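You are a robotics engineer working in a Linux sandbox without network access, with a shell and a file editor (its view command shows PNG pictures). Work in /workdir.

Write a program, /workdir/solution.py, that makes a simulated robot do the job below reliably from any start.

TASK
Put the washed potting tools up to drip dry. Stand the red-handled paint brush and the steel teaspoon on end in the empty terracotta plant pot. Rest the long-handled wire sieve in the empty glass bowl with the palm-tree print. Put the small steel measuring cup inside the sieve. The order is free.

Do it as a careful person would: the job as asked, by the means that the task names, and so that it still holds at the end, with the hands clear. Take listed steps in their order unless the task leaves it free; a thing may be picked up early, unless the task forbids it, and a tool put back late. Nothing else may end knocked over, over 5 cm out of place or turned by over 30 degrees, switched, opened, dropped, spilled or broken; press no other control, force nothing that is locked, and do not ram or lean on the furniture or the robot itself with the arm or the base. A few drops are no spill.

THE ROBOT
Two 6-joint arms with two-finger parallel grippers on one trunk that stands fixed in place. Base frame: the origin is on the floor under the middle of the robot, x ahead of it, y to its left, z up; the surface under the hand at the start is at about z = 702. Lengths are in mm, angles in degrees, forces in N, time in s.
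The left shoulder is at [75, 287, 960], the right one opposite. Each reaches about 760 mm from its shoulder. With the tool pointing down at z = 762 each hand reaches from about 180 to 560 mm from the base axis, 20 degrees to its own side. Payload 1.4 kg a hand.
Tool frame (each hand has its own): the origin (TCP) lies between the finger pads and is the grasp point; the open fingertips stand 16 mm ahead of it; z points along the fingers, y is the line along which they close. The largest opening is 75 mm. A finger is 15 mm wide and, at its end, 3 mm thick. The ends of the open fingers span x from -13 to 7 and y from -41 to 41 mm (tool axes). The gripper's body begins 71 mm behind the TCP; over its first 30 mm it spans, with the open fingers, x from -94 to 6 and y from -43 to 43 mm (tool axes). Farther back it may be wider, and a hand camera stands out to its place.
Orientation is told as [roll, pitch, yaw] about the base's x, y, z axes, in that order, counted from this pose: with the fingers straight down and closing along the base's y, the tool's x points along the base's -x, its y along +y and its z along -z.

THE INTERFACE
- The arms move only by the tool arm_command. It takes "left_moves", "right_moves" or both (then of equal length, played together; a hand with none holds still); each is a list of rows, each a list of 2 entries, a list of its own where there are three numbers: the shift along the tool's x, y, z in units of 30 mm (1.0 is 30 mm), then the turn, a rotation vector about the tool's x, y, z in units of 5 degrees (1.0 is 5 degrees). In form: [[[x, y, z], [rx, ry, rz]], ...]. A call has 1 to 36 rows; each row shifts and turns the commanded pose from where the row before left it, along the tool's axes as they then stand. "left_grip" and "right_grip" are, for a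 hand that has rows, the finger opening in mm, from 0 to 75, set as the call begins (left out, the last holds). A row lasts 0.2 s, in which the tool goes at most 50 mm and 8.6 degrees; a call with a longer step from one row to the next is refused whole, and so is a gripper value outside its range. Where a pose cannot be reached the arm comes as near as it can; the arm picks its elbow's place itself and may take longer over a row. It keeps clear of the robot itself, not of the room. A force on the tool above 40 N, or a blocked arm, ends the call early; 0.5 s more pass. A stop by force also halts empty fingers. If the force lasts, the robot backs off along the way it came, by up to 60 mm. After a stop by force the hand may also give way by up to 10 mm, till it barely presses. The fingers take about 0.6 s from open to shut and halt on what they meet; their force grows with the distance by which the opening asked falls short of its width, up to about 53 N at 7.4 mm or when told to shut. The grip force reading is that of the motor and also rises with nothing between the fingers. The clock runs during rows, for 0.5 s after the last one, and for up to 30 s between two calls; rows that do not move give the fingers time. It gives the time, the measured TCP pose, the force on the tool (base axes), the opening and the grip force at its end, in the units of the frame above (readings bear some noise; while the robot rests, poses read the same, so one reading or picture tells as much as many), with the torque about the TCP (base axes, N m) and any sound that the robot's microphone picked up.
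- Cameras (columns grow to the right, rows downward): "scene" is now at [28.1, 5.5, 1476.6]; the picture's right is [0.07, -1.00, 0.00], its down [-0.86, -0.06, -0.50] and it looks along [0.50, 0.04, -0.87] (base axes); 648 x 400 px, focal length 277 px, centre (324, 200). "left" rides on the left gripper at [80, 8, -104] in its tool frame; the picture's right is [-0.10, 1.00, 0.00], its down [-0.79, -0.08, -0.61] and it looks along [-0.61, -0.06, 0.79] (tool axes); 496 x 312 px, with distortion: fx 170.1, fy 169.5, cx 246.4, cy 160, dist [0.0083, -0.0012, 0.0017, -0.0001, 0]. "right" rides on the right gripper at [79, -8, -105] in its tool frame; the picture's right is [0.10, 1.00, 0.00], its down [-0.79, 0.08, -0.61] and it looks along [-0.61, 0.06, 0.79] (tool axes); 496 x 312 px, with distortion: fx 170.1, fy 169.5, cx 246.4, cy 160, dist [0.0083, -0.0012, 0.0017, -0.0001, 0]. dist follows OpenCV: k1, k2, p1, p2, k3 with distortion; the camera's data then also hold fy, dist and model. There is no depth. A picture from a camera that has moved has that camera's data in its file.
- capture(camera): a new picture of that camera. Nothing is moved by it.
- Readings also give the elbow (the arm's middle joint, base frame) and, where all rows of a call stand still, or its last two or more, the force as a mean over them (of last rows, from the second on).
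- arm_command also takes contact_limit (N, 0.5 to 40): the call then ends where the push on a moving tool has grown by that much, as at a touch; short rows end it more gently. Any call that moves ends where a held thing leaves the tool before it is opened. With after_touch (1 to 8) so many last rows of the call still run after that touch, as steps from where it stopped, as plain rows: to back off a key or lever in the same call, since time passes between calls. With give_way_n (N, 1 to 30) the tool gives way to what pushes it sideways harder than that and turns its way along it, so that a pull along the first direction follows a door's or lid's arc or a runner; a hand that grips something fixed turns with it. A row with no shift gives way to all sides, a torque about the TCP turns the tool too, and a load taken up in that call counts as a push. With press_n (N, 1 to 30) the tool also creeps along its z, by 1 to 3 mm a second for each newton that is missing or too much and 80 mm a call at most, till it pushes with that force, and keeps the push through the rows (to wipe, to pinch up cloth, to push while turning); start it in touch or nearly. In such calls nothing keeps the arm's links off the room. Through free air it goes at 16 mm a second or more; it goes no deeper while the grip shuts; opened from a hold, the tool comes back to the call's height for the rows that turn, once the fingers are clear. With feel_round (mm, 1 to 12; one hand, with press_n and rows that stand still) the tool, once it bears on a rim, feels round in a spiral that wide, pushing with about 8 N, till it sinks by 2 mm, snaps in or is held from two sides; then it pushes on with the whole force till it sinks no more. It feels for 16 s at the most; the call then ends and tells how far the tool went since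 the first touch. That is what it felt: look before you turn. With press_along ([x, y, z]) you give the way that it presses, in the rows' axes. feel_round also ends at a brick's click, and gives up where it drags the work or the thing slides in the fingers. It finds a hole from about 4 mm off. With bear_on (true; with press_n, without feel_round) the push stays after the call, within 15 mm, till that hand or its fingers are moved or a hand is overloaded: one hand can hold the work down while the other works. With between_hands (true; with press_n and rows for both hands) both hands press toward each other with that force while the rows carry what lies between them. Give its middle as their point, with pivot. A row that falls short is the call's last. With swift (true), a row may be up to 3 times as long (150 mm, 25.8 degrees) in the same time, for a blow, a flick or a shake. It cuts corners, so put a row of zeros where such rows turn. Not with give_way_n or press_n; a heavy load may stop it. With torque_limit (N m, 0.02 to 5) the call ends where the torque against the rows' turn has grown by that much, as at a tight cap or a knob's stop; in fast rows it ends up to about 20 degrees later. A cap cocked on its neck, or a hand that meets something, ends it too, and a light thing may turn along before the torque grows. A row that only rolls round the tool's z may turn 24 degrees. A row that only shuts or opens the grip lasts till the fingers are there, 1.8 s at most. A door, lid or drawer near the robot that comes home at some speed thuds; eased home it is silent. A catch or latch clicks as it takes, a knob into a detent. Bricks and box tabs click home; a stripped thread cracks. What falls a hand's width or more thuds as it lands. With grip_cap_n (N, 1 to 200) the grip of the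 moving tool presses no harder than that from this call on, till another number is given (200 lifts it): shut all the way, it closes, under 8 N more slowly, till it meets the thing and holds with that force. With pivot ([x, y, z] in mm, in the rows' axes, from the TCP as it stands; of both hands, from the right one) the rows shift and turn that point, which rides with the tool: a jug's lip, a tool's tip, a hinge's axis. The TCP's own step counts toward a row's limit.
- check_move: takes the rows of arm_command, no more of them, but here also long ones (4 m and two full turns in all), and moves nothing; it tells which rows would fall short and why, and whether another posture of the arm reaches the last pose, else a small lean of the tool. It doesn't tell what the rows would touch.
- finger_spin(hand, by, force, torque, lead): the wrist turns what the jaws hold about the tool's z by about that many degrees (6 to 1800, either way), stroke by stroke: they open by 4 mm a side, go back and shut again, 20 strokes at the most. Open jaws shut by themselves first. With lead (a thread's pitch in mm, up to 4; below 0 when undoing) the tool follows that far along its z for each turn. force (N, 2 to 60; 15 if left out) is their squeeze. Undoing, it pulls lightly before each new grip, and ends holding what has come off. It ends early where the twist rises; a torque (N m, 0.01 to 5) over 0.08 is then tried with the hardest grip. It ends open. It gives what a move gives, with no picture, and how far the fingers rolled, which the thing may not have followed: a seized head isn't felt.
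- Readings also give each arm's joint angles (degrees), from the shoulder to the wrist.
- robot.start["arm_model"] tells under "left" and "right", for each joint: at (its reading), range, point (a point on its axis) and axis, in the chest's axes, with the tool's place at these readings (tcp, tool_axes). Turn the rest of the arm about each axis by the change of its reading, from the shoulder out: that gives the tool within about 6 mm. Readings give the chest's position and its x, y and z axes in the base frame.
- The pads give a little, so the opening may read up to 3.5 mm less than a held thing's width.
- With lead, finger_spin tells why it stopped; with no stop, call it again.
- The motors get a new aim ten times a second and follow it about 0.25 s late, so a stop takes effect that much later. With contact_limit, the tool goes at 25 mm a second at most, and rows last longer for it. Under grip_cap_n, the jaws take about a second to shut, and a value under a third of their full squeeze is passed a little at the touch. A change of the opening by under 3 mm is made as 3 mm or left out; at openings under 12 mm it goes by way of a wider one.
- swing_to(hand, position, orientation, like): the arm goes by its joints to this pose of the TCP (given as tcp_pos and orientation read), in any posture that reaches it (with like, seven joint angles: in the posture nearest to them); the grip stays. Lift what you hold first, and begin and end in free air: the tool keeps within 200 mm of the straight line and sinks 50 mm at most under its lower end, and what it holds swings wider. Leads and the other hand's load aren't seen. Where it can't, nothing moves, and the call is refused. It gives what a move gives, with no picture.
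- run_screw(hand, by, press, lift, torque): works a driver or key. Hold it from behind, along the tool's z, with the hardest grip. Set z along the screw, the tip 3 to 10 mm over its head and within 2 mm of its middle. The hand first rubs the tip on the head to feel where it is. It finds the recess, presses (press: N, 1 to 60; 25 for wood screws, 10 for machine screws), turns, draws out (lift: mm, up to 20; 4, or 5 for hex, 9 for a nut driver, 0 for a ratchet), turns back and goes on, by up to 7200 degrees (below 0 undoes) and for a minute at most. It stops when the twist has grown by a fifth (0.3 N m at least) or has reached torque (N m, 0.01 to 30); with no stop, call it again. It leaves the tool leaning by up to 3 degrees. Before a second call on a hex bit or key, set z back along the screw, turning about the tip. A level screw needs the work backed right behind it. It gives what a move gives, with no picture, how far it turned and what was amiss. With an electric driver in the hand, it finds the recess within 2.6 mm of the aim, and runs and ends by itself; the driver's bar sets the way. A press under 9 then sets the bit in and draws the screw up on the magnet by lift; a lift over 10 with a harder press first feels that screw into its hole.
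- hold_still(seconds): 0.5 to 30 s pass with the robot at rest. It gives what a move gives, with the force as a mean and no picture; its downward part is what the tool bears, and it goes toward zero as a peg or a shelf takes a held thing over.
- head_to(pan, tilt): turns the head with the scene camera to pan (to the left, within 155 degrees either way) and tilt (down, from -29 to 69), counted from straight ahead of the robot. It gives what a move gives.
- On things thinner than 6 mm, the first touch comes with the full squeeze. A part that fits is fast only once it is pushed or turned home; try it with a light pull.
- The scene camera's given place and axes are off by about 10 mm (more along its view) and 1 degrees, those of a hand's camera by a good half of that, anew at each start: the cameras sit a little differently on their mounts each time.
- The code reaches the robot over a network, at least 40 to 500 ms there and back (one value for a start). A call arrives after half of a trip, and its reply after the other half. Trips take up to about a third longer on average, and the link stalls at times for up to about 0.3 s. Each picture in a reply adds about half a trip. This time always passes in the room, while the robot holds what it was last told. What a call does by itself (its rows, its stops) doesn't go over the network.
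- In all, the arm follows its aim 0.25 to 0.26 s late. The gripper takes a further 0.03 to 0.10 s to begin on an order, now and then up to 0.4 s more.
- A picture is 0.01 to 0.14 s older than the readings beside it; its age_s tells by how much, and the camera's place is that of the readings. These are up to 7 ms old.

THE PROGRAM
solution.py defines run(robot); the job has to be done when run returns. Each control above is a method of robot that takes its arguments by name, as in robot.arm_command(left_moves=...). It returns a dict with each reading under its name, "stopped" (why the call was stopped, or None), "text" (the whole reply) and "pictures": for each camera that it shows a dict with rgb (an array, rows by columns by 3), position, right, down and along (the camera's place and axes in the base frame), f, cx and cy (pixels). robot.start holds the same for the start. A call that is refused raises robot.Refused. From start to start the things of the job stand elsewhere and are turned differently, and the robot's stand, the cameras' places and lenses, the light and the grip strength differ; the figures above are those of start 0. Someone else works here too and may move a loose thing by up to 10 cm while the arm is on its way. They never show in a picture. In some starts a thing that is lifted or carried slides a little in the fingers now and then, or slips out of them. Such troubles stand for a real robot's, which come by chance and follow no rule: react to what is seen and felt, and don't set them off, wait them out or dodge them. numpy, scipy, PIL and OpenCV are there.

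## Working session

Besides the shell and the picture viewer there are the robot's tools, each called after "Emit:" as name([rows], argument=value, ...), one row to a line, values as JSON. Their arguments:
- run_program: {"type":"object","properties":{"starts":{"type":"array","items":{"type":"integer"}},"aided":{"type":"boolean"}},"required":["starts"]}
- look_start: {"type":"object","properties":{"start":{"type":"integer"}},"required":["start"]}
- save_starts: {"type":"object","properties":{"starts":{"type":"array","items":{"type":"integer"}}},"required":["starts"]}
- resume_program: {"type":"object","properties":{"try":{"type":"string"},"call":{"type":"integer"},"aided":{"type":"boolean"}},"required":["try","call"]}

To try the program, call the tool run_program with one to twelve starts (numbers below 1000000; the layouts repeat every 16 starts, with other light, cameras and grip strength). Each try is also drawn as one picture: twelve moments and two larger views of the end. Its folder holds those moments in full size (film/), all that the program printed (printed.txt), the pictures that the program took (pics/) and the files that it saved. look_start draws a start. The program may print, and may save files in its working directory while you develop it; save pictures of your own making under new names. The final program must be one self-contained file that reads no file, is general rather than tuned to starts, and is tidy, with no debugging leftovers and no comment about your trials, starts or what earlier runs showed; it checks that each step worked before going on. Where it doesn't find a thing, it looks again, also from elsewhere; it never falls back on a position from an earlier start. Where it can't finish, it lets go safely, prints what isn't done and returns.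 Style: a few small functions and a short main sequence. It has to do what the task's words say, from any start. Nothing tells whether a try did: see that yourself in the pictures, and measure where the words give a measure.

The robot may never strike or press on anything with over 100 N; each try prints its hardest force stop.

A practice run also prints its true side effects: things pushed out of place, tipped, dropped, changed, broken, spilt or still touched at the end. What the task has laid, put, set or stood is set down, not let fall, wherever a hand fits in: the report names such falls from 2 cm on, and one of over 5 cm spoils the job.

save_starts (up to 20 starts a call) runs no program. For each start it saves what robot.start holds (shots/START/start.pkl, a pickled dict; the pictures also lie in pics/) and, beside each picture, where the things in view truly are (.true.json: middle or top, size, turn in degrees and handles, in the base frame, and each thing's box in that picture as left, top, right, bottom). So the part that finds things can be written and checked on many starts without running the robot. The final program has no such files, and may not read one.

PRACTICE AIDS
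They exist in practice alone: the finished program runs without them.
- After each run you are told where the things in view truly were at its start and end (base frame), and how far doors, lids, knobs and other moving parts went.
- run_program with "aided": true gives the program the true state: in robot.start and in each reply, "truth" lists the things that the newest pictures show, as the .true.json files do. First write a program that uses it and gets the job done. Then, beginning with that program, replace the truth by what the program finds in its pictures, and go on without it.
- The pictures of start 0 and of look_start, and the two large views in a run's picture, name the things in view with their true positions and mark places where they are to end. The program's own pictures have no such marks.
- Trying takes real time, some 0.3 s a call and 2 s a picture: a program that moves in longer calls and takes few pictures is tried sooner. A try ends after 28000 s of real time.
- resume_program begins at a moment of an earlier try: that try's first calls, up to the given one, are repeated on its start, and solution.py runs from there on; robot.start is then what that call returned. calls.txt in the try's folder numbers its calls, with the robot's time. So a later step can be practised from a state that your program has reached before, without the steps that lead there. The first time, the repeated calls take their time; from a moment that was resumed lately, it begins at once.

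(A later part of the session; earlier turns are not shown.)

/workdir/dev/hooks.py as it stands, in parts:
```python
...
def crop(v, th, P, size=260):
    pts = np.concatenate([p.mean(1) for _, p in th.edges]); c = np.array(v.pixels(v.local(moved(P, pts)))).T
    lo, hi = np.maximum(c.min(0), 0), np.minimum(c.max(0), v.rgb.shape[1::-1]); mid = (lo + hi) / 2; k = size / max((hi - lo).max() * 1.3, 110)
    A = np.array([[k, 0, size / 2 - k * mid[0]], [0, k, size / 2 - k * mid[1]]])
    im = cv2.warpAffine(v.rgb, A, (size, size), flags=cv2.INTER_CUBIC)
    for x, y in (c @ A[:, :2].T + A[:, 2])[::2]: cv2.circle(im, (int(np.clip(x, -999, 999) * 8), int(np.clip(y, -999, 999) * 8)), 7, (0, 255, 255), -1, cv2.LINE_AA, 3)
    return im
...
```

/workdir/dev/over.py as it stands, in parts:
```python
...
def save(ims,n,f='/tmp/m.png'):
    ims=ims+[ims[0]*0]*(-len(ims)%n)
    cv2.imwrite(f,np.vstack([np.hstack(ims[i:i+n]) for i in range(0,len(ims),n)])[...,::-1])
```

```bash
cd /workdir && sed -n 330,760p solution.py
```

```text
def arc(radius, z):
    """The left half of a circle, from back to front."""
    return ring(radius, z, 48)[24::-1]


# Left halves of outlines, in each thing's own frame: x along it, y across it and z up.
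BRUSH_HANDLE = [(-111, 0, 9), (-108, 8, 9), (-100, 13, 9), (-85, 14.5, 9), (-70, 13.5, 9), (-50, 11, 9),
                (-33, 9.5, 9), (-20, 12, 9), (-5, 19, 9), (8, 23.5, 9), (16, 24, 12), (16, 0, 15)]
BRISTLES = [(55, 0, 15), (55, 25, 12), (110, 25.5, 9), (110, 0, 9)]
SPOON = [(-68, 0, 2), (-65, 5, 2), (-45, 4.5, 4), (-5, 3, 8), (20, 2.3, 11), (27, 5, 10), (36, 11.5, 10),
         (48, 14, 10), (60, 11.5, 11), (69, 6, 12), (72, 0, 12)]
CUP_HANDLE = [(43, 8.5, 51), (116, 10.3, 51), (123, 6.5, 51), (125, 0, 51)]
SIEVE_HANDLE = [(90, 18, 76), (122, 9.3, 76), (228, 11.3, 76), (235, 7, 76), (237, 0, 76)]
SIEVE_EAR = [(-109, 0, 83), (-105, 12, 83), (-88, 16, 83)]
SIEVE_MESH = [(0, 0), (31, 6), (58, 24), (76, 51), (82, 82), (86, 82)]  # radius and height


def revolved(profile):
    """Points all over a round wall."""
    return np.concatenate([ring(radius, z, int(1.5 * radius) + 1) for radius, z in strung(profile, 4)])


def filled(half, count=5):
    """Points all over the inside of an outline."""
    return np.concatenate([strung(half, 4) * [1, y, 1] for y in np.linspace(-1, 1, count)])


def on_handle(*spots):
    """Frames with their costs; each spot gives a place along a handle, its height and a cost."""
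    x, z, cost = np.array(spots, float).T
    return pose(np.c_[x, 0 * x, z]), cost


def on_rim(radius, z):
    """Frames with their costs, along a round rim and away from its handle."""
    return turned(Z, range(60, 301, 30)) @ pose((radius, 0, z), 90 * Z), np.zeros(9)


class Grip:
    """One way to take a thing.  Its grasps are tool poses in the thing's frame, with their costs,
    whose fingers close along the y of one of the spots' frames and stay above the table."""

    def __init__(self, spots, widths):
        """The fingers should halt between the two widths."""
        self.widths, self.opening = widths, widths[1] + 20
        spot, yaw, tilt, cant = combinations(range(len(spots[0])), (0, 180), range(-50, 51, 10), (-8, 0, 8))
        frames, cost = (values[spot.astype(int)] for values in spots)
        tools = frames @ turned(Z, yaw) @ turned(Y, tilt) @ turned(X, cant) @ DOWN @ pose((3, 0, -4))
        tips = moved(tools, block((-10, 4), (-self.opening / 2, self.opening / 2), (16,)))
        self.tools = tools @ pose(np.outer(-tips[..., 2].min(1).clip(None, 0) / tools[:, 2, 2], Z))
        self.cost = cost + (tilt / 30) ** 2 + (cant / 8) ** 2

    def distrust(self, grasp):
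        """Makes a grasp that failed, and those like it, a little dearer."""
        self.cost += length(turn_of(inverse(grasp) @ self.tools)) < 15


def standing(skin, poses, floor):
    """The poses, raised or lowered till the skin touches the floor."""
    return raised(poses, floor - moved(poses, skin[::5])[..., 2].min(-1))


def on_end(skin, ends, offsets, leans, floor=8):
    """Poses in the pot's frame, with their costs, of a thing that stands on one of its ends."""
    end, side, offset, lean, spin = combinations(range(len(ends)), range(0, 360, 15), offsets, leans, range(0, 360, 30))
    x, z = np.array(ends, float)[end.astype(int)].T
    poses = (turned(Z, side) @ pose(np.outer(offset, X)) @ turned(Y, lean) @ turned(Z, spin)
             @ turned(Y, 90 * np.sign(x)) @ pose(-np.c_[x, 0 * x, z]))
    cost = np.abs(lean - leans[0]) / 16 + np.abs(offset - offsets[0]) / 16 + 0.3 * np.sin(np.radians(spin)) ** 2
    return standing(skin, poses, floor), cost


def nested(centre, own_centre, tilts, roll):
    """Poses in a round vessel's frame, with their costs, of a thing that turns about a centre."""
    side, tilt, cant = combinations(range(0, 360, 5), tilts, (-1, 0, 1))
    poses = pose(centre * Z) @ turned(Z, side) @ turned(Y, tilt) @ turned(X, cant * roll) @ pose(-own_centre * Z)
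    return poses, np.abs(tilt - tilts[0]) / 5 + 1.5 * np.abs(cant)


class Thing:
    """A thing's looks and shape, and what is known of its place."""
    vessel = None  # where it belongs
    pivot = 0  # the height of the point that it rocks about
    slack = (3, 3, 0, 0, 0, 0)  # how freely a fit may shift and turn it
    rests = pose([TABLE * Z])  # the ways in which it may lie on the table
    fallen, toppled = (), False  # its models for when it has fallen over, and whether this is one

    def __init__(self, name, least, edges, skin):
        """A fit counts as a sighting if its quality is over least."""
        self.name, self.least, self.edges, self.skin = name, least, edges, skin
        self.pose, self.in_doubt, self.lost, self.done, self.tries = None, False, False, False, 0
        self.upright = self

    def points(self):
        return moved(self.pose, self.skin)

    def off_vessel(self, T):
        """How far a pose of the thing is to the side of its vessel's middle."""
        return length((place(T) - place(self.vessel.pose))[:2]) if self.vessel else np.inf


class Utensil(Thing):
    """A thing to put away, with the ways to hold it, to set it in its vessel and to rest there."""
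    slack = (3, 3, 0, 0, 0, 2)
    dip = 0  # how much lower than planned the fingers go to take it
    laid = pose(TABLE * Z)  # how it is set down on the table

    def __init__(self, *looks, vessel, grips, goals=None, stands=None):
        """The first grip is the usual one; the others serve to fetch the thing from a tight place."""
        super().__init__(*looks)
        self.vessel, self.grips, self.grip, self.goals, self.stands = vessel, grips, grips[0], goals, stands


def on_its_side(cup, side):
    """The cup as it lies when it has fallen over, with its handle on edge.  Let go with a slight
    lean, it settles on its base again."""
    lying = standing(cup.skin, turned(X, 85 * side) @ turned(Z, -14 * side) @ pose(-51 * Z), 0)
    angle = np.radians(np.linspace(0, 65, 6))
    arch = np.c_[0 * angle, np.sin(angle), np.cos(angle)]
    back, front = 35 * arch + (-51, 0, 38), 39 * arch + (0, 0, 38)
    (_, body), = edge("steel", np.r_[back, front[::-1]], -4, 6)
    edges = [("steel", moved(turned(Z, -90 * side), body))] + edge("line", [(48, 0, 36), (120, 0, 19)], 0, 5)
    form = Utensil(cup.name, 0.26, edges, moved(lying, cup.skin), vessel=cup.vessel,
                   grips=[Grip(on_handle((95, 16, 0)), (-2, 20))])
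    form.upright, form.toppled = cup, True
    form.laid = standing(cup.skin, turned(X, 20 * side), TABLE + 2) @ inverse(lying)
    return form


def plant_pot():
    edges = edge("clay", arc(61, 111), -3, 3) + edge("clay", arc(41, 4), -3, 3) + edge("dark", arc(54, 115))
    return Thing("plant pot", 0.11, edges, revolved([(0, 9), (32, 9), (53, 115), (61, 113)]))


def glass_bowl():
    edges = edge("line", arc(83, 77), 0, 7) + edge("line", arc(83, 77), 0, -20)
    return Thing("glass bowl", 0.18, edges, revolved([(0, 8), (40, 10), (70, 40), (81, 81), (84, 81)]))


def teaspoon(pot):
    skin, ends = filled(SPOON), [(-68, 2), (72, 11)]
    spoon = Utensil("teaspoon", 0.23, edge("steel", SPOON) + edge("line", SPOON, -3, 5), skin, vessel=pot,
                    grips=[Grip(on_handle((-25, 6, 0), (10, 9, 3)), (2, 9)), Grip(on_handle((-55, 3, 0)), (3, 12)),
                           Grip(on_handle((48, 9, 0)), (20, 32))],
                    goals=on_end(skin, ends, (8, 0), (18, 12, 6)), stands=on_end(skin, ends, (-20, 0, 15), (15, 28)))
    spoon.dip = 4  # it is so thin that the fingertips should touch the table
    return spoon


def wire_sieve(bowl):
    edges = (edge("steel", arc(88, 82), -4, 4) + wire("steel", SIEVE_HANDLE) + wire("line", SIEVE_HANDLE)
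             + wire("steel", SIEVE_EAR))
    skin = np.r_[revolved(SIEVE_MESH), filled(SIEVE_HANDLE), filled(SIEVE_EAR)]
    sieve = Utensil("sieve", 0.09, edges, skin, vessel=bowl,
                    grips=[Grip(on_handle((135, 76, 0), (165, 76, 1.5)), (19, 29)), Grip(on_rim(84, 78), (2, 11))],
                    goals=nested(108, 82, (3, 0, -3), 5), stands=nested(108, 82, (-4, 4, 12), 6))
    sieve.pivot, sieve.slack = 81, (3, 3, 0, 3, 3, 2)  # it rocks on its round bottom
    sieve.rests = pose((TABLE + 81) * Z) @ turned(Y, (5, 19)) @ pose(-81 * Z)
    sieve.laid = sieve.rests[0]
    return sieve


def measuring_cup(sieve):
    edges = edge("steel", arc(40, 51)[:-2]) + edge("steel", CUP_HANDLE)
    skin = np.r_[revolved([(0, 1), (34, 1), (40, 51)]), filled(CUP_HANDLE)]
    cup = Utensil("measuring cup", 0.2, edges, skin, vessel=sieve,
                  grips=[Grip(on_handle((108, 51, 0)), (16, 23)), Grip(on_rim(39, 43), (2, 9))],
                  goals=nested(82, 68, (-16, -20), 10), stands=nested(80, 68, (-14, -22, -30), 12))
    cup.fallen = on_its_side(cup, 1), on_its_side(cup, -1)
    return cup


def paint_brush(pot):
    skin = np.concatenate([filled(BRUSH_HANDLE[:-1] + BRISTLES[1:3], 11) * [1, 1, 0] + z * Z for z in (1, 16)])
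    return Utensil("brush", 0.22, edge("red", BRUSH_HANDLE) + edge("dark", BRISTLES), skin, vessel=pot,
                   grips=[Grip(on_handle((-35, 9, 0), (-75, 9, 0.5)), (17, 33)),
                          Grip(on_handle((35, 9, 0), (80, 9, 4)), (42, 55))],
                   goals=on_end(skin, [(110, 9)], (0, -7, 7), (18, 12, 6), floor=12),
                   stands=on_end(skin, [(110, 9), (-111, 9)], (-15, 5), (18, 30)))


def models():
    """The vessels, then the utensils in the order in which they are put away."""
    pot, bowl = plant_pot(), glass_bowl()
    sieve = wire_sieve(bowl)
    return [pot, bowl, teaspoon(pot), sieve, measuring_cup(sieve), paint_brush(pot)]


# ------------------------------------------------------------------ finding things

def agreement(thing, poses, views, every=1):
    """For each pose: how well the thing's edges show in the views, and how much of them is in sight."""
    score, sight = np.zeros((2, len(poses)))
    for view in views:
        local = (inverse(view.pose) @ poses).astype(np.float32)
        for cue, pairs in thing.edges:
            points = pairs[::every].reshape(-1, 3).astype(np.float32)
            values = view.sample(view.cues[cue], moved(local, points))
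            contrast = values[:, ::2] - values[:, 1::2]
            score += np.nansum(contrast, 1)
            sight += np.isfinite(contrast).sum(1)
    count = sum(len(pairs[::every]) for _, pairs in thing.edges)
    return score / count, sight / count


def showing(thing, views):
    """How well the part of a thing that is in sight shows in its place, and how large that part is."""
    (score,), (sight,) = agreement(thing, thing.pose[None], views)
    return score / max(sight, 0.1), sight


def missing(thing, views):
    """Whether the views show a thing's place well, but not the thing."""
    quality, sight = showing(thing, views)
    return sight > 0.5 and quality < 0.5 * thing.least


def best_fit(thing, views, before, after, guesses, spread, pull=0.0):
    """Finds the step (shift and turn) between two poses that makes the thing agree best with the
    views, starting from guesses; pull draws it toward no step.  Gives the pose and its quality."""
    random = np.random.default_rng(0)
    for keep, tries, scale, every in (60, 25, 1, 4), (15, 40, 0.5, 3), (4, 60, 0.25, 2), (2, 60, 0.1, 1), (1, 1, 0, 1):
        poses = before @ pose(guesses[:, :3], guesses[:, 3:]) @ after
        score, sight = agreement(thing, poses, views, every)
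        order = np.argsort(pull * length(guesses / np.maximum(spread, 1e-3)) - score)[:keep]
        steps = random.normal(size=(tries, keep, 6)) * spread * scale
        guesses = np.r_[guesses[order], (guesses[order] + steps).reshape(-1, 6)]
    return poses[order[0]], score[order[0]] / max(sight[order[0]], 0.6)


def fit_near(thing, views, frame, guess, spread, pull):
    """Fits a thing close to a guess, with the given spread along and about the frame's axes."""
    guesses = np.random.default_rng(0).normal(size=(2000, 6)) * spread * np.linspace(0, 3, 2000)[:, None]
    return best_fit(thing, views, frame, inverse(frame) @ guess, guesses, spread, pull)


def nudge(thing, views, guess):
    """Fits a thing at rest close to a guess."""
    frame = pose(place(guess @ pose(thing.pivot * Z)), heading(guess[:3, 0]) * Z)
    return fit_near(thing, views, frame, guess, thing.slack, 0.012)


def in_hand(thing, views, tool, hold):
    """Fits a held thing, which may have slid or swung between the fingers."""
    return fit_near(thing, views, tool, tool @ hold, (2.5, 2, 1.5, 4, 4, 2), 0.01)


def search_level(thing, views, middle, reach):
    """Finds a thing that is shifted and turned on the level from a pose; the first view has to show it."""
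    shifts = np.arange(-reach, reach, 6)
    guesses = combinations(shifts, shifts, [0], [0], [0], range(0, 360 if thing.vessel else 1, 10)).T
    before, after = pose(place(middle)), pose(-place(middle)) @ middle
    score = np.concatenate([agreement(thing, before @ pose(some[:, :3], some[:, 3:]) @ after, views[:1], 4)[0]
                            for some in np.array_split(guesses, len(guesses) // 5000 + 1)])
    found, _ = best_fit(thing, views, before, after, guesses[np.argsort(-score)[:2000]], (3, 3, 0, 0, 0, 4))
    return nudge(thing, views, found)


def search_table(thing, views, spot=(480, 0), reach=400):
    """Finds a thing that lies on the table within reach of the spot."""
    fits = [search_level(thing, views, pose((*spot[:2], 0)) @ rest, reach) for rest in thing.rests]
    return max(fits, key=lambda fit: fit[1])


def search_vessel(thing, views):
    """Finds a thing that rests in its vessel, by preference about as it was last known to be."""
    stands, pivot, fits = thing.stands[0], pose(thing.pivot * Z), []
    change = length(moved(thing.vessel.pose @ stands, thing.skin[::20]) - thing.points()[::20]).max(-1)
    for count in 30, len(stands):
        tried = np.resize(stands[np.argsort(change)[:count]], (10000, 4, 4)) @ pivot
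        guesses = np.c_[np.random.default_rng(0).normal(place(tried), 4), turn_of(tried)]
        found, _ = best_fit(thing, views, thing.vessel.pose, inverse(pivot), guesses, (4, 4, 3, 5, 5, 5))
        fits.append(fit_near(thing, views, found @ pivot, found, (2,) * 6, 0))
    return fits[int(fits[1][1] > 1.5 * fits[0][1])]


# ------------------------------------------------------------------ arms

def gripper(opening):
    """The gripper's convex parts, each by its two end faces, in the tool's frame."""
    half = opening / 2
    fingers = [np.r_[block((-13, 7), (s * half, s * (half + 3)), (16,)),
                     block((-82, 7), (s * half, s * (half + 27)), (-60,))] for s in (1, -1)]
    others = [((-94, 6), (-48, 48), (-62, -101)), ((-76, -12), (-32, 32), (-101, -260)),
              ((-12, 70), (-10, 10), (-100, -125)), ((66, 98), (-22, 22), (-95, -128))]
    return fingers + [np.r_[block(x, y, z[:1]), block(x, y, z[1:])] for x, y, z in others]


def gripper_skin(opening):
    """Points all over the gripper."""
    rows = []
    for part in gripper(opening):
        for face in strung(part.reshape(2, 12), 24).reshape(-1, 4, 3):
            rows.append(strung(face[[0, 1, 3, 2, 0]], 12) if length(face[0] - face[3]) > 30 else face)
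    return np.concatenate(rows)


class Stopped(Exception):
    """A step did not work; the text says why."""


class Arm:
    """Moves one arm through joint postures and keeps track of where it is and was sent."""
    PARKED = np.array([-50.0, 0, 100, 80, 90, 0])

    def __init__(self, robot, hand):
        self.robot, self.hand, self.link = robot, hand, Linkage(robot.start, hand)
        self.note(robot.start)
        self.sent, self.slipped = self.q, False

    def note(self, reply):
        self.q = np.array(reply[self.hand + "_joint angles"])[Linkage.JOINTS]
        self.width = reply[self.hand + "_gripper_width"]

    def tool(self):
        return self.link.true(self.q)

    def command(self, rows, **options):
        """Sends one call, and raises Stopped unless it ran to its end."""
        try:
            reply = self.robot.arm_command(**{self.hand + "_moves": rows.tolist()}, **options)
        except self.robot.Refused as refusal:
            reply = {**self.robot.hold_still(seconds=0.5), "stopped": str(refusal)}
        self.note(reply)
        self.slipped = "left the tool" in (reply["stopped"] or "")
        if reply["stopped"] or "out of reach" in reply["text"]:
            self.sent = self.q
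            raise Stopped(reply["stopped"] or "the arm fell short")

    def follow(self, postures, pace=1.0):
        """Goes through the postures, easing in and out."""
        path = strung(np.vstack([self.sent, postures]), 0.1)
        tools = self.link.read(path)
        steps = inverse(tools[:-1]) @ tools[1:]
        effort = np.r_[0, np.cumsum(np.maximum(length(place(steps)) / 30, length(turn_of(steps)) / 6))] / pace
        clock = np.linspace(0, 1, int(effort[-1] * 1.3) + 3)
        eased = effort[-1] * (clock - 0.045 * np.sin(2 * np.pi * clock))
        tools = self.link.read(np.transpose([np.interp(eased, effort, angles) for angles in path.T]))
        steps = inverse(tools[:-1]) @ tools[1:]
        rows = np.stack([place(steps) / 30, turn_of(steps) / 5], 1)
        self.sent = path[-1]
        for first in range(0, len(rows), 36):
            self.command(rows[first:first + 36])

    def creep(self, tools):
        """Goes slowly through the poses, making up for the sag and friction that the arm shows now."""
        self.follow(self.link.posture(tools) + np.clip(self.sent - self.q, -5, 5), pace=0.4)

    def lower_to(self, goal):
        """Comes down onto the pose in ever shorter stages."""
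        top = max(place(self.tool())[2] - place(goal)[2], 30)
        for heights in (np.linspace(top, 25, 8)[1:], [12], [5], [0]):
            self.creep(raised(goal, heights))

    def let_go(self, opening):
        """Opens the fingers and draws them back and up."""
        self.grip(opening)
        back = np.linspace(10, 35, 4)
        self.creep(raised(self.tool() @ pose(np.outer(-back, Z)), 0.7 * back))

    def grip(self, opening):
        self.command(np.zeros((4, 2, 3)), **{self.hand + "_grip": opening})

    def bodies(self):
        """The convex parts of the arm, as far as they can hide things from a camera."""
        points = self.link.joints(self.q)[0]
        ball = np.r_[ring(55, 0, 8), ring(35, 45, 4), ring(35, -45, 4)]
        links = [np.r_[points[i] + ball, points[j] + ball] for i, j in ((1, 2), (2, 3), (3, 4), (4, 5))]
        return [moved(self.tool(), part) for part in gripper(self.width)] + links

    def look(self):
        """A view from the hand's camera, without the hand itself."""
        view = View(self.robot.capture(camera=self.hand)["pictures"][self.hand], self.hand, self.q)
        view.pose = hand_camera(self.link, self.q, view.given)
        for part in self.bodies()[:3]:
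            view.hide(part)
        for image in view.cues.values():
            image[int(0.76 * len(image)):] = np.nan
        return view

    def lookout(self, spot, roll, lean, cant):
        """A tool pose well over the things from which the hand's camera sees the spot."""
        side, spot = SIDE[self.hand], np.array(spot)
        tool = (turned(Z, heading(spot - self.link.shoulder)) @ turned(X, side * cant) @ turned(Y, -lean)
                @ DOWN @ turned(Z, side * roll))
        eye, sight = moved(tool, np.array([[80, 0, -104], [-0.22, 0, 1]]))
        tool[:3, 3] = spot - eye + sight * (TABLE + 190 + eye[2] - spot[2]) / sight[2]
        outward = np.r_[(place(tool) - self.link.shoulder)[:2], 0]
        tool[:3, 3] += outward * (np.clip(length(outward), 230, 440 + 2 * lean) / length(outward) - 1)
        tool[0, 3] += max(TRUNK - moved(tool, gripper_skin(self.width))[:, 0].min(), 0)
        return tool


# ------------------------------------------------------------------ planning

class Relief:
    """The heights of what stands on the table, swollen by several margins."""
    LOW, SIZE, STEP, MARGINS = np.array([0, -900]), (400, 600), 3, (3, 6, 9, 15, 24)

    def __init__(self, point_sets):
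        points, top = np.concatenate([np.zeros((1, 3)), *point_sets]), np.zeros(self.SIZE, np.float32)
        np.maximum.at(top, self.cells(points), points[:, 2])
        disks = [cv2.getStructuringElement(cv2.MORPH_ELLIPSE, (2 * m // self.STEP + 1,) * 2) for m in self.MARGINS]
        self.tops = np.stack([cv2.dilate(top, disk) + m for disk, m in zip(disks, self.MARGINS)], -1)

    def cells(self, points):
        cells = ((points[..., :2] - self.LOW) / self.STEP).astype(int).clip(0, np.subtract(self.SIZE, 1))
        return cells[..., 0], cells[..., 1]

    def crowding(self, points):
        """For each set of points, how many of the margins it breaks (5: it all but touches)."""
        return (points[..., 2:] < self.tops[self.cells(points)]).any(-2).sum(-1)

    def overlap(self, points):
        """For each set of points, how far it sinks into the relief."""
        return (self.tops[self.cells(points)][..., 0] - points[..., 2]).max(-1).clip(0)

    def buries(self, points):
        """Whether a good part of the points lies inside the relief."""
        return np.mean(points[:, 2] < self.tops[self.cells(points)][:, 0]) > 0.25


class Planner:
    """Chooses how to hold a thing and how to set it down, by reach and by room."""
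    NO_WAY = 30
    CROWDING_COST = np.array([0, 0.2, 0.7, 1.5, 3, NO_WAY])

    def __init__(self, thing, things, clutter):
        others = [other for other in things if other is not thing]
```

```bash
cd /workdir && sed -n 760,1180p solution.py
```

```text
        others = [other for other in things if other is not thing]
        mates = [other for other in others if (other.done or other.lost) and other.vessel is thing.vessel]
        at_goal = [thing.vessel, thing.vessel.vessel, *mates]
        self.thing, self.clutter, self.skin = thing, clutter, gripper_skin(thing.grip.opening)
        self.solid = Relief(other.points() for other in others)
        self.mates = Relief(other.points() for other in mates)
        self.beside = Relief(other.points() for other in others if other not in at_goal)
        self.waiting = Relief(other.points() + 300 * Z for other in others if other.vessel and not other.done)
        self.places = [place(other.pose) for other in others]
        self.body = self.skin[:, 2] < -55
        tools, cost = thing.grip.tools, thing.grip.cost
        behind_tips = moved(thing.pose @ tools, self.skin[self.skin[:, 2] < -15])
        self.grasps = tools, cost + self.NO_WAY * (Relief([thing.points()]).crowding(behind_tips) > 3)

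    def room_cost(self, tools):
        """The cost of how near the hand is to anything else, in each pose."""
        skin = moved(tools, self.skin)
        barred = ((skin[..., 2] < TABLE + np.where(self.body, 10, -4)) | (skin[..., 0] < TRUNK)).any(1)
        return self.CROWDING_COST[self.solid.crowding(skin)] + 0.4 * self.clutter.crowding(skin) + self.NO_WAY * barred

    def blocked(self, tool):
        """Whether the hand would run well into another thing."""
        return self.solid.overlap(moved(tool, self.skin)) > 12

    def costs(self, link, poses, grasps):
        """The cost of holding the thing in each pose (rows) with each grasp (columns); poses and
        grasps come with costs of their own.  Pairs far worse than the best are left infinite."""
        tools = (poses[0][:, None] @ grasps[0]).reshape(-1, 4, 4)
        cost, full = np.add.outer(poses[1], grasps[1]).ravel(), np.full(len(tools), np.inf)
        some = np.flatnonzero(cost < self.NO_WAY)
        spare = np.minimum(link.solve(tools[some])[1], link.solve(raised(tools[some], 60))[1] + 3)
        cost[some] += np.where(spare > 1, 8 / (np.abs(spare) + 2), self.NO_WAY)
        order = np.argsort(cost)
        for first in range(0, min(np.sum(cost < self.NO_WAY), 15000), 500):
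            batch = order[first:first + 500]
            if cost[batch[0]] > full.min() + 1.5:
                break
            full[batch] = cost[batch] + self.room_cost(tools[batch])
        return full.reshape(len(poses[0]), -1)

    def cheapest(self, link, poses, grasps):
        """The least of those costs, with its pose and grasp."""
        costs = self.costs(link, poses, grasps)
        row, column = np.unravel_index(costs.argmin(), costs.shape)
        return costs[row, column], poses[0][row], grasps[0][column]

    def goals(self):
        """The thing's poses in its vessel."""
        poses, cost = self.thing.vessel.pose @ self.thing.goals[0], self.thing.goals[1]
        skin = moved(poses, self.thing.skin[::5])
        cost = cost + self.CROWDING_COST[self.beside.crowding(skin)] + 0.2 * self.clutter.crowding(skin)
        return poses, cost + self.mates.overlap(skin) / 30 + 1.5 * self.waiting.crowding(skin)

    def spots(self):
        """The thing's poses on the table, between its place and the other things."""
        here = place(self.thing.pose)
        spots = np.concatenate([strung([here, there], 40)[:-1] for there in self.places]) * [1, 1, 0]
        poses = (pose(spots)[:, None] @ turned(Z, np.arange(0, 360, 20))).reshape(-1, 4, 4) @ self.thing.laid
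        skin = moved(poses, self.thing.skin[::5])
        crowded = self.solid.crowding(skin) + self.clutter.crowding(skin)
        return poses, length(place(poses) - here) / 200 + self.NO_WAY * crowded

    def asides(self):
        """The thing's poses a little to any side, dearer where something still hangs over it."""
        shifts = np.concatenate([ring(radius, 6, 24) for radius in range(0, 130, 10)])
        poses = pose(shifts) @ self.thing.pose
        return poses, length(shifts) / 20 + self.CROWDING_COST[self.solid.crowding(moved(poses, self.thing.skin[::3]))]

    def layovers(self, links):
        """The poses on the table, with the cost of putting the thing away from there."""
        spots = self.spots()
        onward = [self.costs(link, self.goals(), self.grasps).min(0) for link in links]
        costs = [self.costs(link, spots, (self.grasps[0], then)).min(1) for link, then in zip(links, onward)]
        return spots[0], 4 + np.min(costs, 0)

    def loosened(self, poses, cost):
        """The poses, and dearer ones that are a little higher or more tilted."""
        rise, roll, pitch = combinations((0, 6, 12), (0, -6, 6), (0, -6, 6))
        tilt, pivot = np.c_[roll, pitch, 0 * roll], self.thing.pivot * Z
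        poses = raised(poses[:, None] @ pose(pivot, tilt) @ pose(-pivot), rise + length(tilt) / 2)
        return poses.reshape(-1, 4, 4), np.add.outer(cost, rise / 3 + length(tilt) / 2).ravel()

    def move(self, arms, poses):
        """The best way to bring the thing to one of the poses: cost, pose, grasp and arm."""
        ways = []
        for arm in arms:
            picks = self.costs(arm.link, (self.thing.pose[None], [0]), self.grasps)[0]
            ways.append((*self.cheapest(arm.link, poses, (self.grasps[0], picks)), arm))
        return min(ways, key=lambda way: way[0])


def route(link, q, goal, body, relief, floor):
    """Postures that lead up, across and to over the goal, as low as the relief and the floor let
    the body (points in the tool's frame) pass."""
    ends = np.array([link.true(q), goal])
    lowest = moved(ends, body)[..., 2].min(1)
    for level in np.arange(floor, TABLE + 300, 15):
        rise = np.maximum(level - lowest, 0)
        up = np.vstack([q, link.posture(raised(ends[0], np.linspace(0, rise[0], 8)[1:]))])
        across = np.linspace(up[-1], link.posture(raised(goal, rise[1])), 30)
        points = moved(link.true(across), body)
        if relief.crowding(points).max() == 0 and points[..., 2].min() > floor - 10:
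            break
    return np.vstack([up[1:], across[-1]])


# ------------------------------------------------------------------ the job

# Spots on the table for the left hand to look at, each with the roll, lean and cant of the tool.
LOOKOUTS = [(400, 260, 70, 5, -10), (520, 260, 0, 25, 10), (450, 260, -75, 10, 0),
            (570, 30, -45, 22, -12), (450, 0, 25, 24, 12), (350, 0, 75, 0, -5)]
MOST_TRIES = 12
SHIFTED = 25  # a thing that is found farther than this from its place has been moved
INSIDE = 60  # a thing that is nearer than this to its vessel's middle can only be in it


class Bench:
    """The robot, and what it knows of the table."""

    def __init__(self, robot):
        self.robot, self.things = robot, models()
        self.arms = [Arm(robot, hand) for hand in SIDE]
        self.head, self.clutter = None, np.zeros((0, 3))

    # Moving about

    def travel(self, arm, goal, height, load=None, hold=None):
        """Brings the tool over the goal, with hand and load at least so high over the table."""
        known = [thing.points() for thing in self.things if thing is not load and thing.pose is not None]
        body = gripper_skin(arm.width)
        if load:
            body = np.r_[body, moved(hold, load.skin[::3])]
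        postures = route(arm.link, arm.q, goal, body, Relief(known + [self.clutter]), TABLE + height)
        arm.follow(postures, pace=0.6 if load else 1)

    def park(self, arm):
        if np.abs(arm.q - arm.PARKED).max() > 15:
            self.travel(arm, arm.link.true(arm.PARKED), 160)

    # Looking

    def overview(self):
        """A view from the head, without the arms."""
        view = View(self.robot.capture(camera="scene")["pictures"]["scene"])
        if self.head is not None:
            view.pose = view.given @ self.head
        for arm in self.arms:
            for body in arm.bodies():
                view.hide(body)
        return view

    def tour(self, arm, lookouts):
        """A view from each of the lookouts."""
        views = []
        for lookout in lookouts:
            with suppress(Stopped):
                self.travel(arm, arm.lookout(*lookout), 160)
            views.append(arm.look())
        self.park(arm)
        return views

    def survey(self):
        """Views of the whole table from the head and from both hands."""
        views = []
        for arm in self.arms:
            views += self.tour(arm, [((x, SIDE[arm.hand] * y, TABLE + 30), *manner) for x, y, *manner in LOOKOUTS])
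        return [self.overview()] + views

    def get_ready(self):
        """Calibrates the arms and cameras and finds the things."""
        self.robot.head_to(pan=0, tilt=57)
        views = self.survey()
        head, matches = calibrate(views, {arm.hand: arm.link for arm in self.arms})
        if np.median(matches) < 20:
            raise Stopped("the views of the table do not agree")
        for thing in self.things:
            thing.pose, quality = search_table(thing, views)
            thing.in_doubt = quality < thing.least
        clutter = find_clutter(views)
        known = cKDTree(np.concatenate([thing.points()[:, :2] for thing in self.things]))
        self.head, self.clutter = head, clutter[known.query(clutter[:, :2])[0] > 25]

    def sighting(self, form, views, *region):
        """The quality (0 if it isn't credible) of a model's best fit on the table, the model and its pose."""
        found, quality = search_table(form, views, *region)
        room = form.off_vessel(found) > INSIDE and not Relief([self.clutter]).buries(moved(found, form.skin))
        return quality * (room and quality > form.least), form, found

    def locate(self, thing, views, *region):
        """Finds a thing on the table, in its vessel or else fallen over; tells whether it was seen."""
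        (quality, form, found), done = self.sighting(thing.upright, views, *region), False
        if thing.done or thing.off_vessel(thing.pose) < 150:
            inside, quality_inside = search_vessel(form, views)
            if quality_inside > max(quality, 0.13):
                quality, found, done = quality_inside, inside, True
        if form.fallen and not (quality or thing.done):
            fits = [self.sighting(fallen, views, *region) for fallen in form.fallen]
            quality, form, found = max(fits, key=lambda fit: fit[0])
        if quality:
            self.things[self.things.index(thing)] = form
            form.pose, form.done, form.tries, form.in_doubt, form.lost = found, done, thing.tries, False, False
        return quality > 0

    def inspect(self, doubted):
        """Looks closely at where a thing was, and all over the table if it is not there."""
        spot = (doubted.points().min(0) + doubted.points().max(0)) / 2
        arm = min(self.arms, key=lambda arm: length(spot - arm.link.shoulder))
        lean = np.clip((length((spot - arm.link.shoulder)[:2]) - 380) / 7, 0, 25)
        views = self.tour(arm, [(spot, roll, lean, -roll / 6) for roll in (60, 0, -60)])
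        views.insert(0, self.overview())
        nearby = [thing for thing in self.things if thing is doubted or length((place(thing.pose) - spot)[:2]) < 90]
        seen = [thing for thing in nearby if self.locate(thing, views, place(thing.pose), 160)]
        if doubted not in seen and not doubted.done and not self.locate(doubted, self.survey()):
            doubted.done = doubted.off_vessel(doubted.pose) < INSIDE  # let go in there, and nowhere else now
            doubted.lost = not doubted.done
        doubted.in_doubt = False

    def track(self, thing, views):
        """Follows a thing that may have been shifted; gives how far, and infinity if it is gone."""
        found, quality = nudge(thing, views, thing.pose)
        elsewhere, quality_there = search_level(thing, views, thing.pose, 130)
        if quality_there > 1.3 * max(quality, showing(thing, views)[0], thing.least):
            found, quality = elsewhere, quality_there
        if quality > thing.least:
            shift, thing.pose = length(moved(found, thing.skin) - thing.points()).max(), found
        else:
            shift = np.inf if missing(thing, views) else 0
        thing.in_doubt |= shift > SHIFTED
        return shift

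    def watch(self, views, *excepted):
        """Follows those things on the table that do not show where they were, nor are covered."""
        for thing in reversed(self.things):
            if thing.done:
                views[0].hide(thing.points())
            elif not (thing.lost or thing in excepted) and missing(thing, views[:1]):
                self.track(thing, views)

    def take_stock(self):
        """With the hands out of the way, makes sure where everything is."""
        for arm in self.arms:
            self.park(arm)
        if self.head is None:
            self.get_ready()
        view = self.overview()
        for thing in reversed(self.things):
            thing.in_doubt |= not thing.lost and missing(thing, [view])
            if thing.done and not thing.in_doubt:
                view.hide(thing.points())
        for thing in reversed(self.things):
            if thing.in_doubt:
                self.inspect(thing)

    # Handling

    def planner(self, thing):
        return Planner(thing, self.things, Relief([self.clutter]))

    def plan(self, thing):
        """The pose to bring a thing to, the grasp, the arm, and whether that pose is in its vessel.
        It is first set down somewhere handier if no usual grasp suits both its place and its vessel."""
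        thing.grip = thing.grips[0]
        planner = self.planner(thing)
        way = direct = (np.inf,) if thing.toppled else planner.move(self.arms, planner.goals())
        if direct[0] > 7:
            spots = planner.spots() if thing.toppled else planner.layovers([arm.link for arm in self.arms])
            for grip in thing.grips:
                thing.grip = grip
                way = min(direct, self.planner(thing).move(self.arms, spots), key=lambda way: way[0])
                if way[0] < planner.NO_WAY:
                    break
        return (*way[1:], way is direct) if way[0] < planner.NO_WAY else None

    def reach_for(self, arm, thing, grasp):
        """Brings the open fingers round the thing, after a look from close by."""
        arm.grip(thing.grip.opening)
        self.travel(arm, raised(thing.pose @ grasp, 60), 50)
        views = [self.overview(), arm.look()]
        shift = self.track(thing, views)
        self.watch(views, thing)
        if shift > SHIFTED or self.planner(thing).blocked(thing.pose @ grasp):
            raise Stopped("things are not where they were")
        arm.lower_to(raised(thing.pose @ grasp, -thing.dip))

    def take(self, arm, thing, grasp):
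        """Shuts the fingers on the thing; gives its pose in the tool's frame."""
        arm.grip(0)
        gone = self.track(thing, [self.overview(), arm.look()]) == np.inf
        hold = inverse(arm.tool()) @ thing.pose
        miss, (thinnest, thickest) = place(hold @ grasp), thing.grip.widths
        if arm.width < thinnest and length(miss) < SHIFTED and not gone:
            thing.dip += 3  # the fingers have shut above it
        if gone or length(miss) > SHIFTED or not thinnest < arm.width < thickest:
            raise Stopped(f"the fingers did not take the {thing.name} properly")
        return pose(-miss[1] * Y) @ hold

    def draw_out(self, arm, thing, hold):
        """If something hangs over the held thing, first brings it out sideways, just off the table."""
        planner = self.planner(thing)
        if planner.solid.crowding(thing.points()) > 3:
            cost, aside, _ = planner.cheapest(arm.link, planner.asides(), (inverse(hold)[None], [0]))
            if cost < planner.NO_WAY:
                arm.creep(np.array([raised(arm.tool(), 6), aside @ inverse(hold)]))
                thing.pose = raised(aside, -6)

    def look_round(self, arm, thing, hold):
        """Gives how a held thing lies in the hand now, and how far its vessel has been shifted."""
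        arm.slipped = arm.width < min(1.5, thing.grip.widths[0])
        if arm.slipped:
            raise Stopped(f"the {thing.name} is no longer in the hand")
        views = [self.overview(), arm.look()]
        found, _ = in_hand(thing, views, arm.tool(), hold)
        for view in views:
            view.hide(moved(found, thing.skin), 5)
        shift = self.track(thing.vessel, views)
        self.watch(views, thing, thing.vessel)
        return inverse(arm.tool()) @ found, shift

    def aim(self, arm, thing, hold, goal, final):
        """Of the poses like the goal, the one that suits the thing's hold best, if any does."""
        planner = self.planner(thing)
        poses, cost = planner.goals() if final else planner.spots()
        change = inverse(goal) @ poses
        choices = planner.loosened(poses, cost + length(turn_of(change)) / 20 + length(place(change)) / 50)
        cost, best, _ = planner.cheapest(arm.link, choices, (inverse(hold)[None], [0]))
        if final and cost >= planner.NO_WAY:
            raise Stopped(f"the {thing.vessel.name} is out of reach with this hold")
        return best if cost < planner.NO_WAY else goal

    def line_up(self, arm, thing, hold, goal, final):
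        """Carries the thing over its goal and aims anew till little changes; gives hold and goal."""
        for _ in range(4):
            tool = goal @ inverse(hold)
            self.travel(arm, tool, 30, thing, hold)
            hold, shift = self.look_round(arm, thing, hold)
            if final and shift == np.inf:
                raise Stopped(f"the {thing.vessel.name} is not where it was")
            goal = self.aim(arm, thing, hold, goal, final)
            change = inverse(tool) @ goal @ inverse(hold)
            if length(place(change)) < SHIFTED and length(turn_of(change)) < 10:
                break
        self.travel(arm, goal @ inverse(hold), 30, thing, hold)
        return hold, goal

    def put(self, arm, thing, hold, goal, final):
        """Lifts the thing and lowers it onto its goal; once more if the vessel has gone meanwhile."""
        self.travel(arm, raised(arm.tool(), 50), 30, thing, hold)
        hold, _ = self.look_round(arm, thing, hold)
        for _ in range(2):
            hold, goal = self.line_up(arm, thing, hold, goal, final)
            arm.lower_to(goal @ inverse(hold))
            view = self.overview()
            view.hide(moved(goal, thing.skin), 5)
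            if not (final and missing(thing.vessel, [view])):
                break

    def put_or_return(self, arm, thing, hold, goal, final):
        """Puts the held thing down; if that fails, on the table near where it came from."""
        try:
            self.draw_out(arm, thing, hold)
            self.put(arm, thing, hold, goal, final)
        except Stopped:
            for _ in range(2):
                with suppress(Stopped):
                    if not arm.slipped:
                        self.put(arm, thing, hold, thing.pose, final=False)
                    break
            raise
        finally:
            below = pose((place(arm.tool() @ hold) - place(thing.pose)) * [1, 1, 0]) @ thing.pose
            thing.pose = below if arm.slipped else arm.tool() @ hold

    def put_away(self, thing, goal, grasp, arm, final):
        """Moves a thing once; taking stock afterwards shows where it has ended."""
        thing.tries += 1
        try:
            self.reach_for(arm, thing, grasp)
            self.put_or_return(arm, thing, self.take(arm, thing, grasp), goal, final)
        except Stopped:
            thing.grip.distrust(grasp)
            raise
        finally:
            thing.in_doubt = True
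            arm.let_go(thing.grip.opening)

    def left_over(self):
        return [thing for thing in self.things if thing.vessel and (thing.lost or not thing.done)]

    def next_move(self):
        """The first utensil that can be moved now and the plan for it, if there is one."""
        for thing in self.left_over():
            vessel_ready = not thing.vessel.lost and thing.vessel not in self.left_over()
            if (vessel_ready or thing.toppled) and not thing.lost and thing.tries < MOST_TRIES:
                plan = self.plan(thing)
                if plan:
                    return thing, *plan

    def seek_lost(self):
        """Looks all over the table once more for what was not found; tells whether any turned up."""
        lost = [thing for thing in self.things if thing.lost]
        views = lost and self.survey()
        return any([self.locate(thing, views) for thing in lost])


def run(robot):
    bench = Bench(robot)
    for _ in range(4 * MOST_TRIES):
        try:
            bench.take_stock()
            move = bench.next_move()
            if move:
                bench.put_away(*move)
            elif not bench.seek_lost():
                break
        except Stopped as reason:
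            print(f"A step failed: {reason}")
    for thing in bench.left_over():
        print(f"Not done: the {thing.name} is not seen in the {thing.vessel.name}.")
```

```bash
cd /workdir && python - <<'E'
from PIL import Image, ImageDraw
import glob,os
ims=[]
for s in range(110,120):
    d=f'runs/027_start{s}'
    f=sorted(glob.glob(d+'/pics/*_scene.png'))[-1]
    im=Image.open(f).convert('RGB').crop((200,40,480,250)).resize((560,420),Image.LANCZOS)
    ImageDraw.Draw(im).text((4,4),f'{s} {os.path.basename(f)}',fill=(255,255,0))
    ims.append(im)
W=Image.new('RGB',(560*4,420*3))
for i,im in enumerate(ims): W.paste(im,((i%4)*560,(i//4)*420))
W.save('dev/m027.png')
d='runs/027_start117/pics/'
names=['041_scene','042_scene','046_scene','047_right','054_scene','055_right','060_scene','063_left','065_left','068_left','070_scene','146_scene']
W=Image.new('RGB',(496*4,312*3))
for i,n in enumerate(names):
    im=Image.open(d+n+'.png').convert('RGB')
    if 'scene' in n: im=im.crop((220,80,420,206)).resize((496,312),Image.LANCZOS)
    ImageDraw.Draw(im).text((4,4),n,fill=(255,255,0))
    W.paste(im,((i%4)*496,(i//4)*312))
W.save('dev/m117.png')
E
```

```text
(no output)
```

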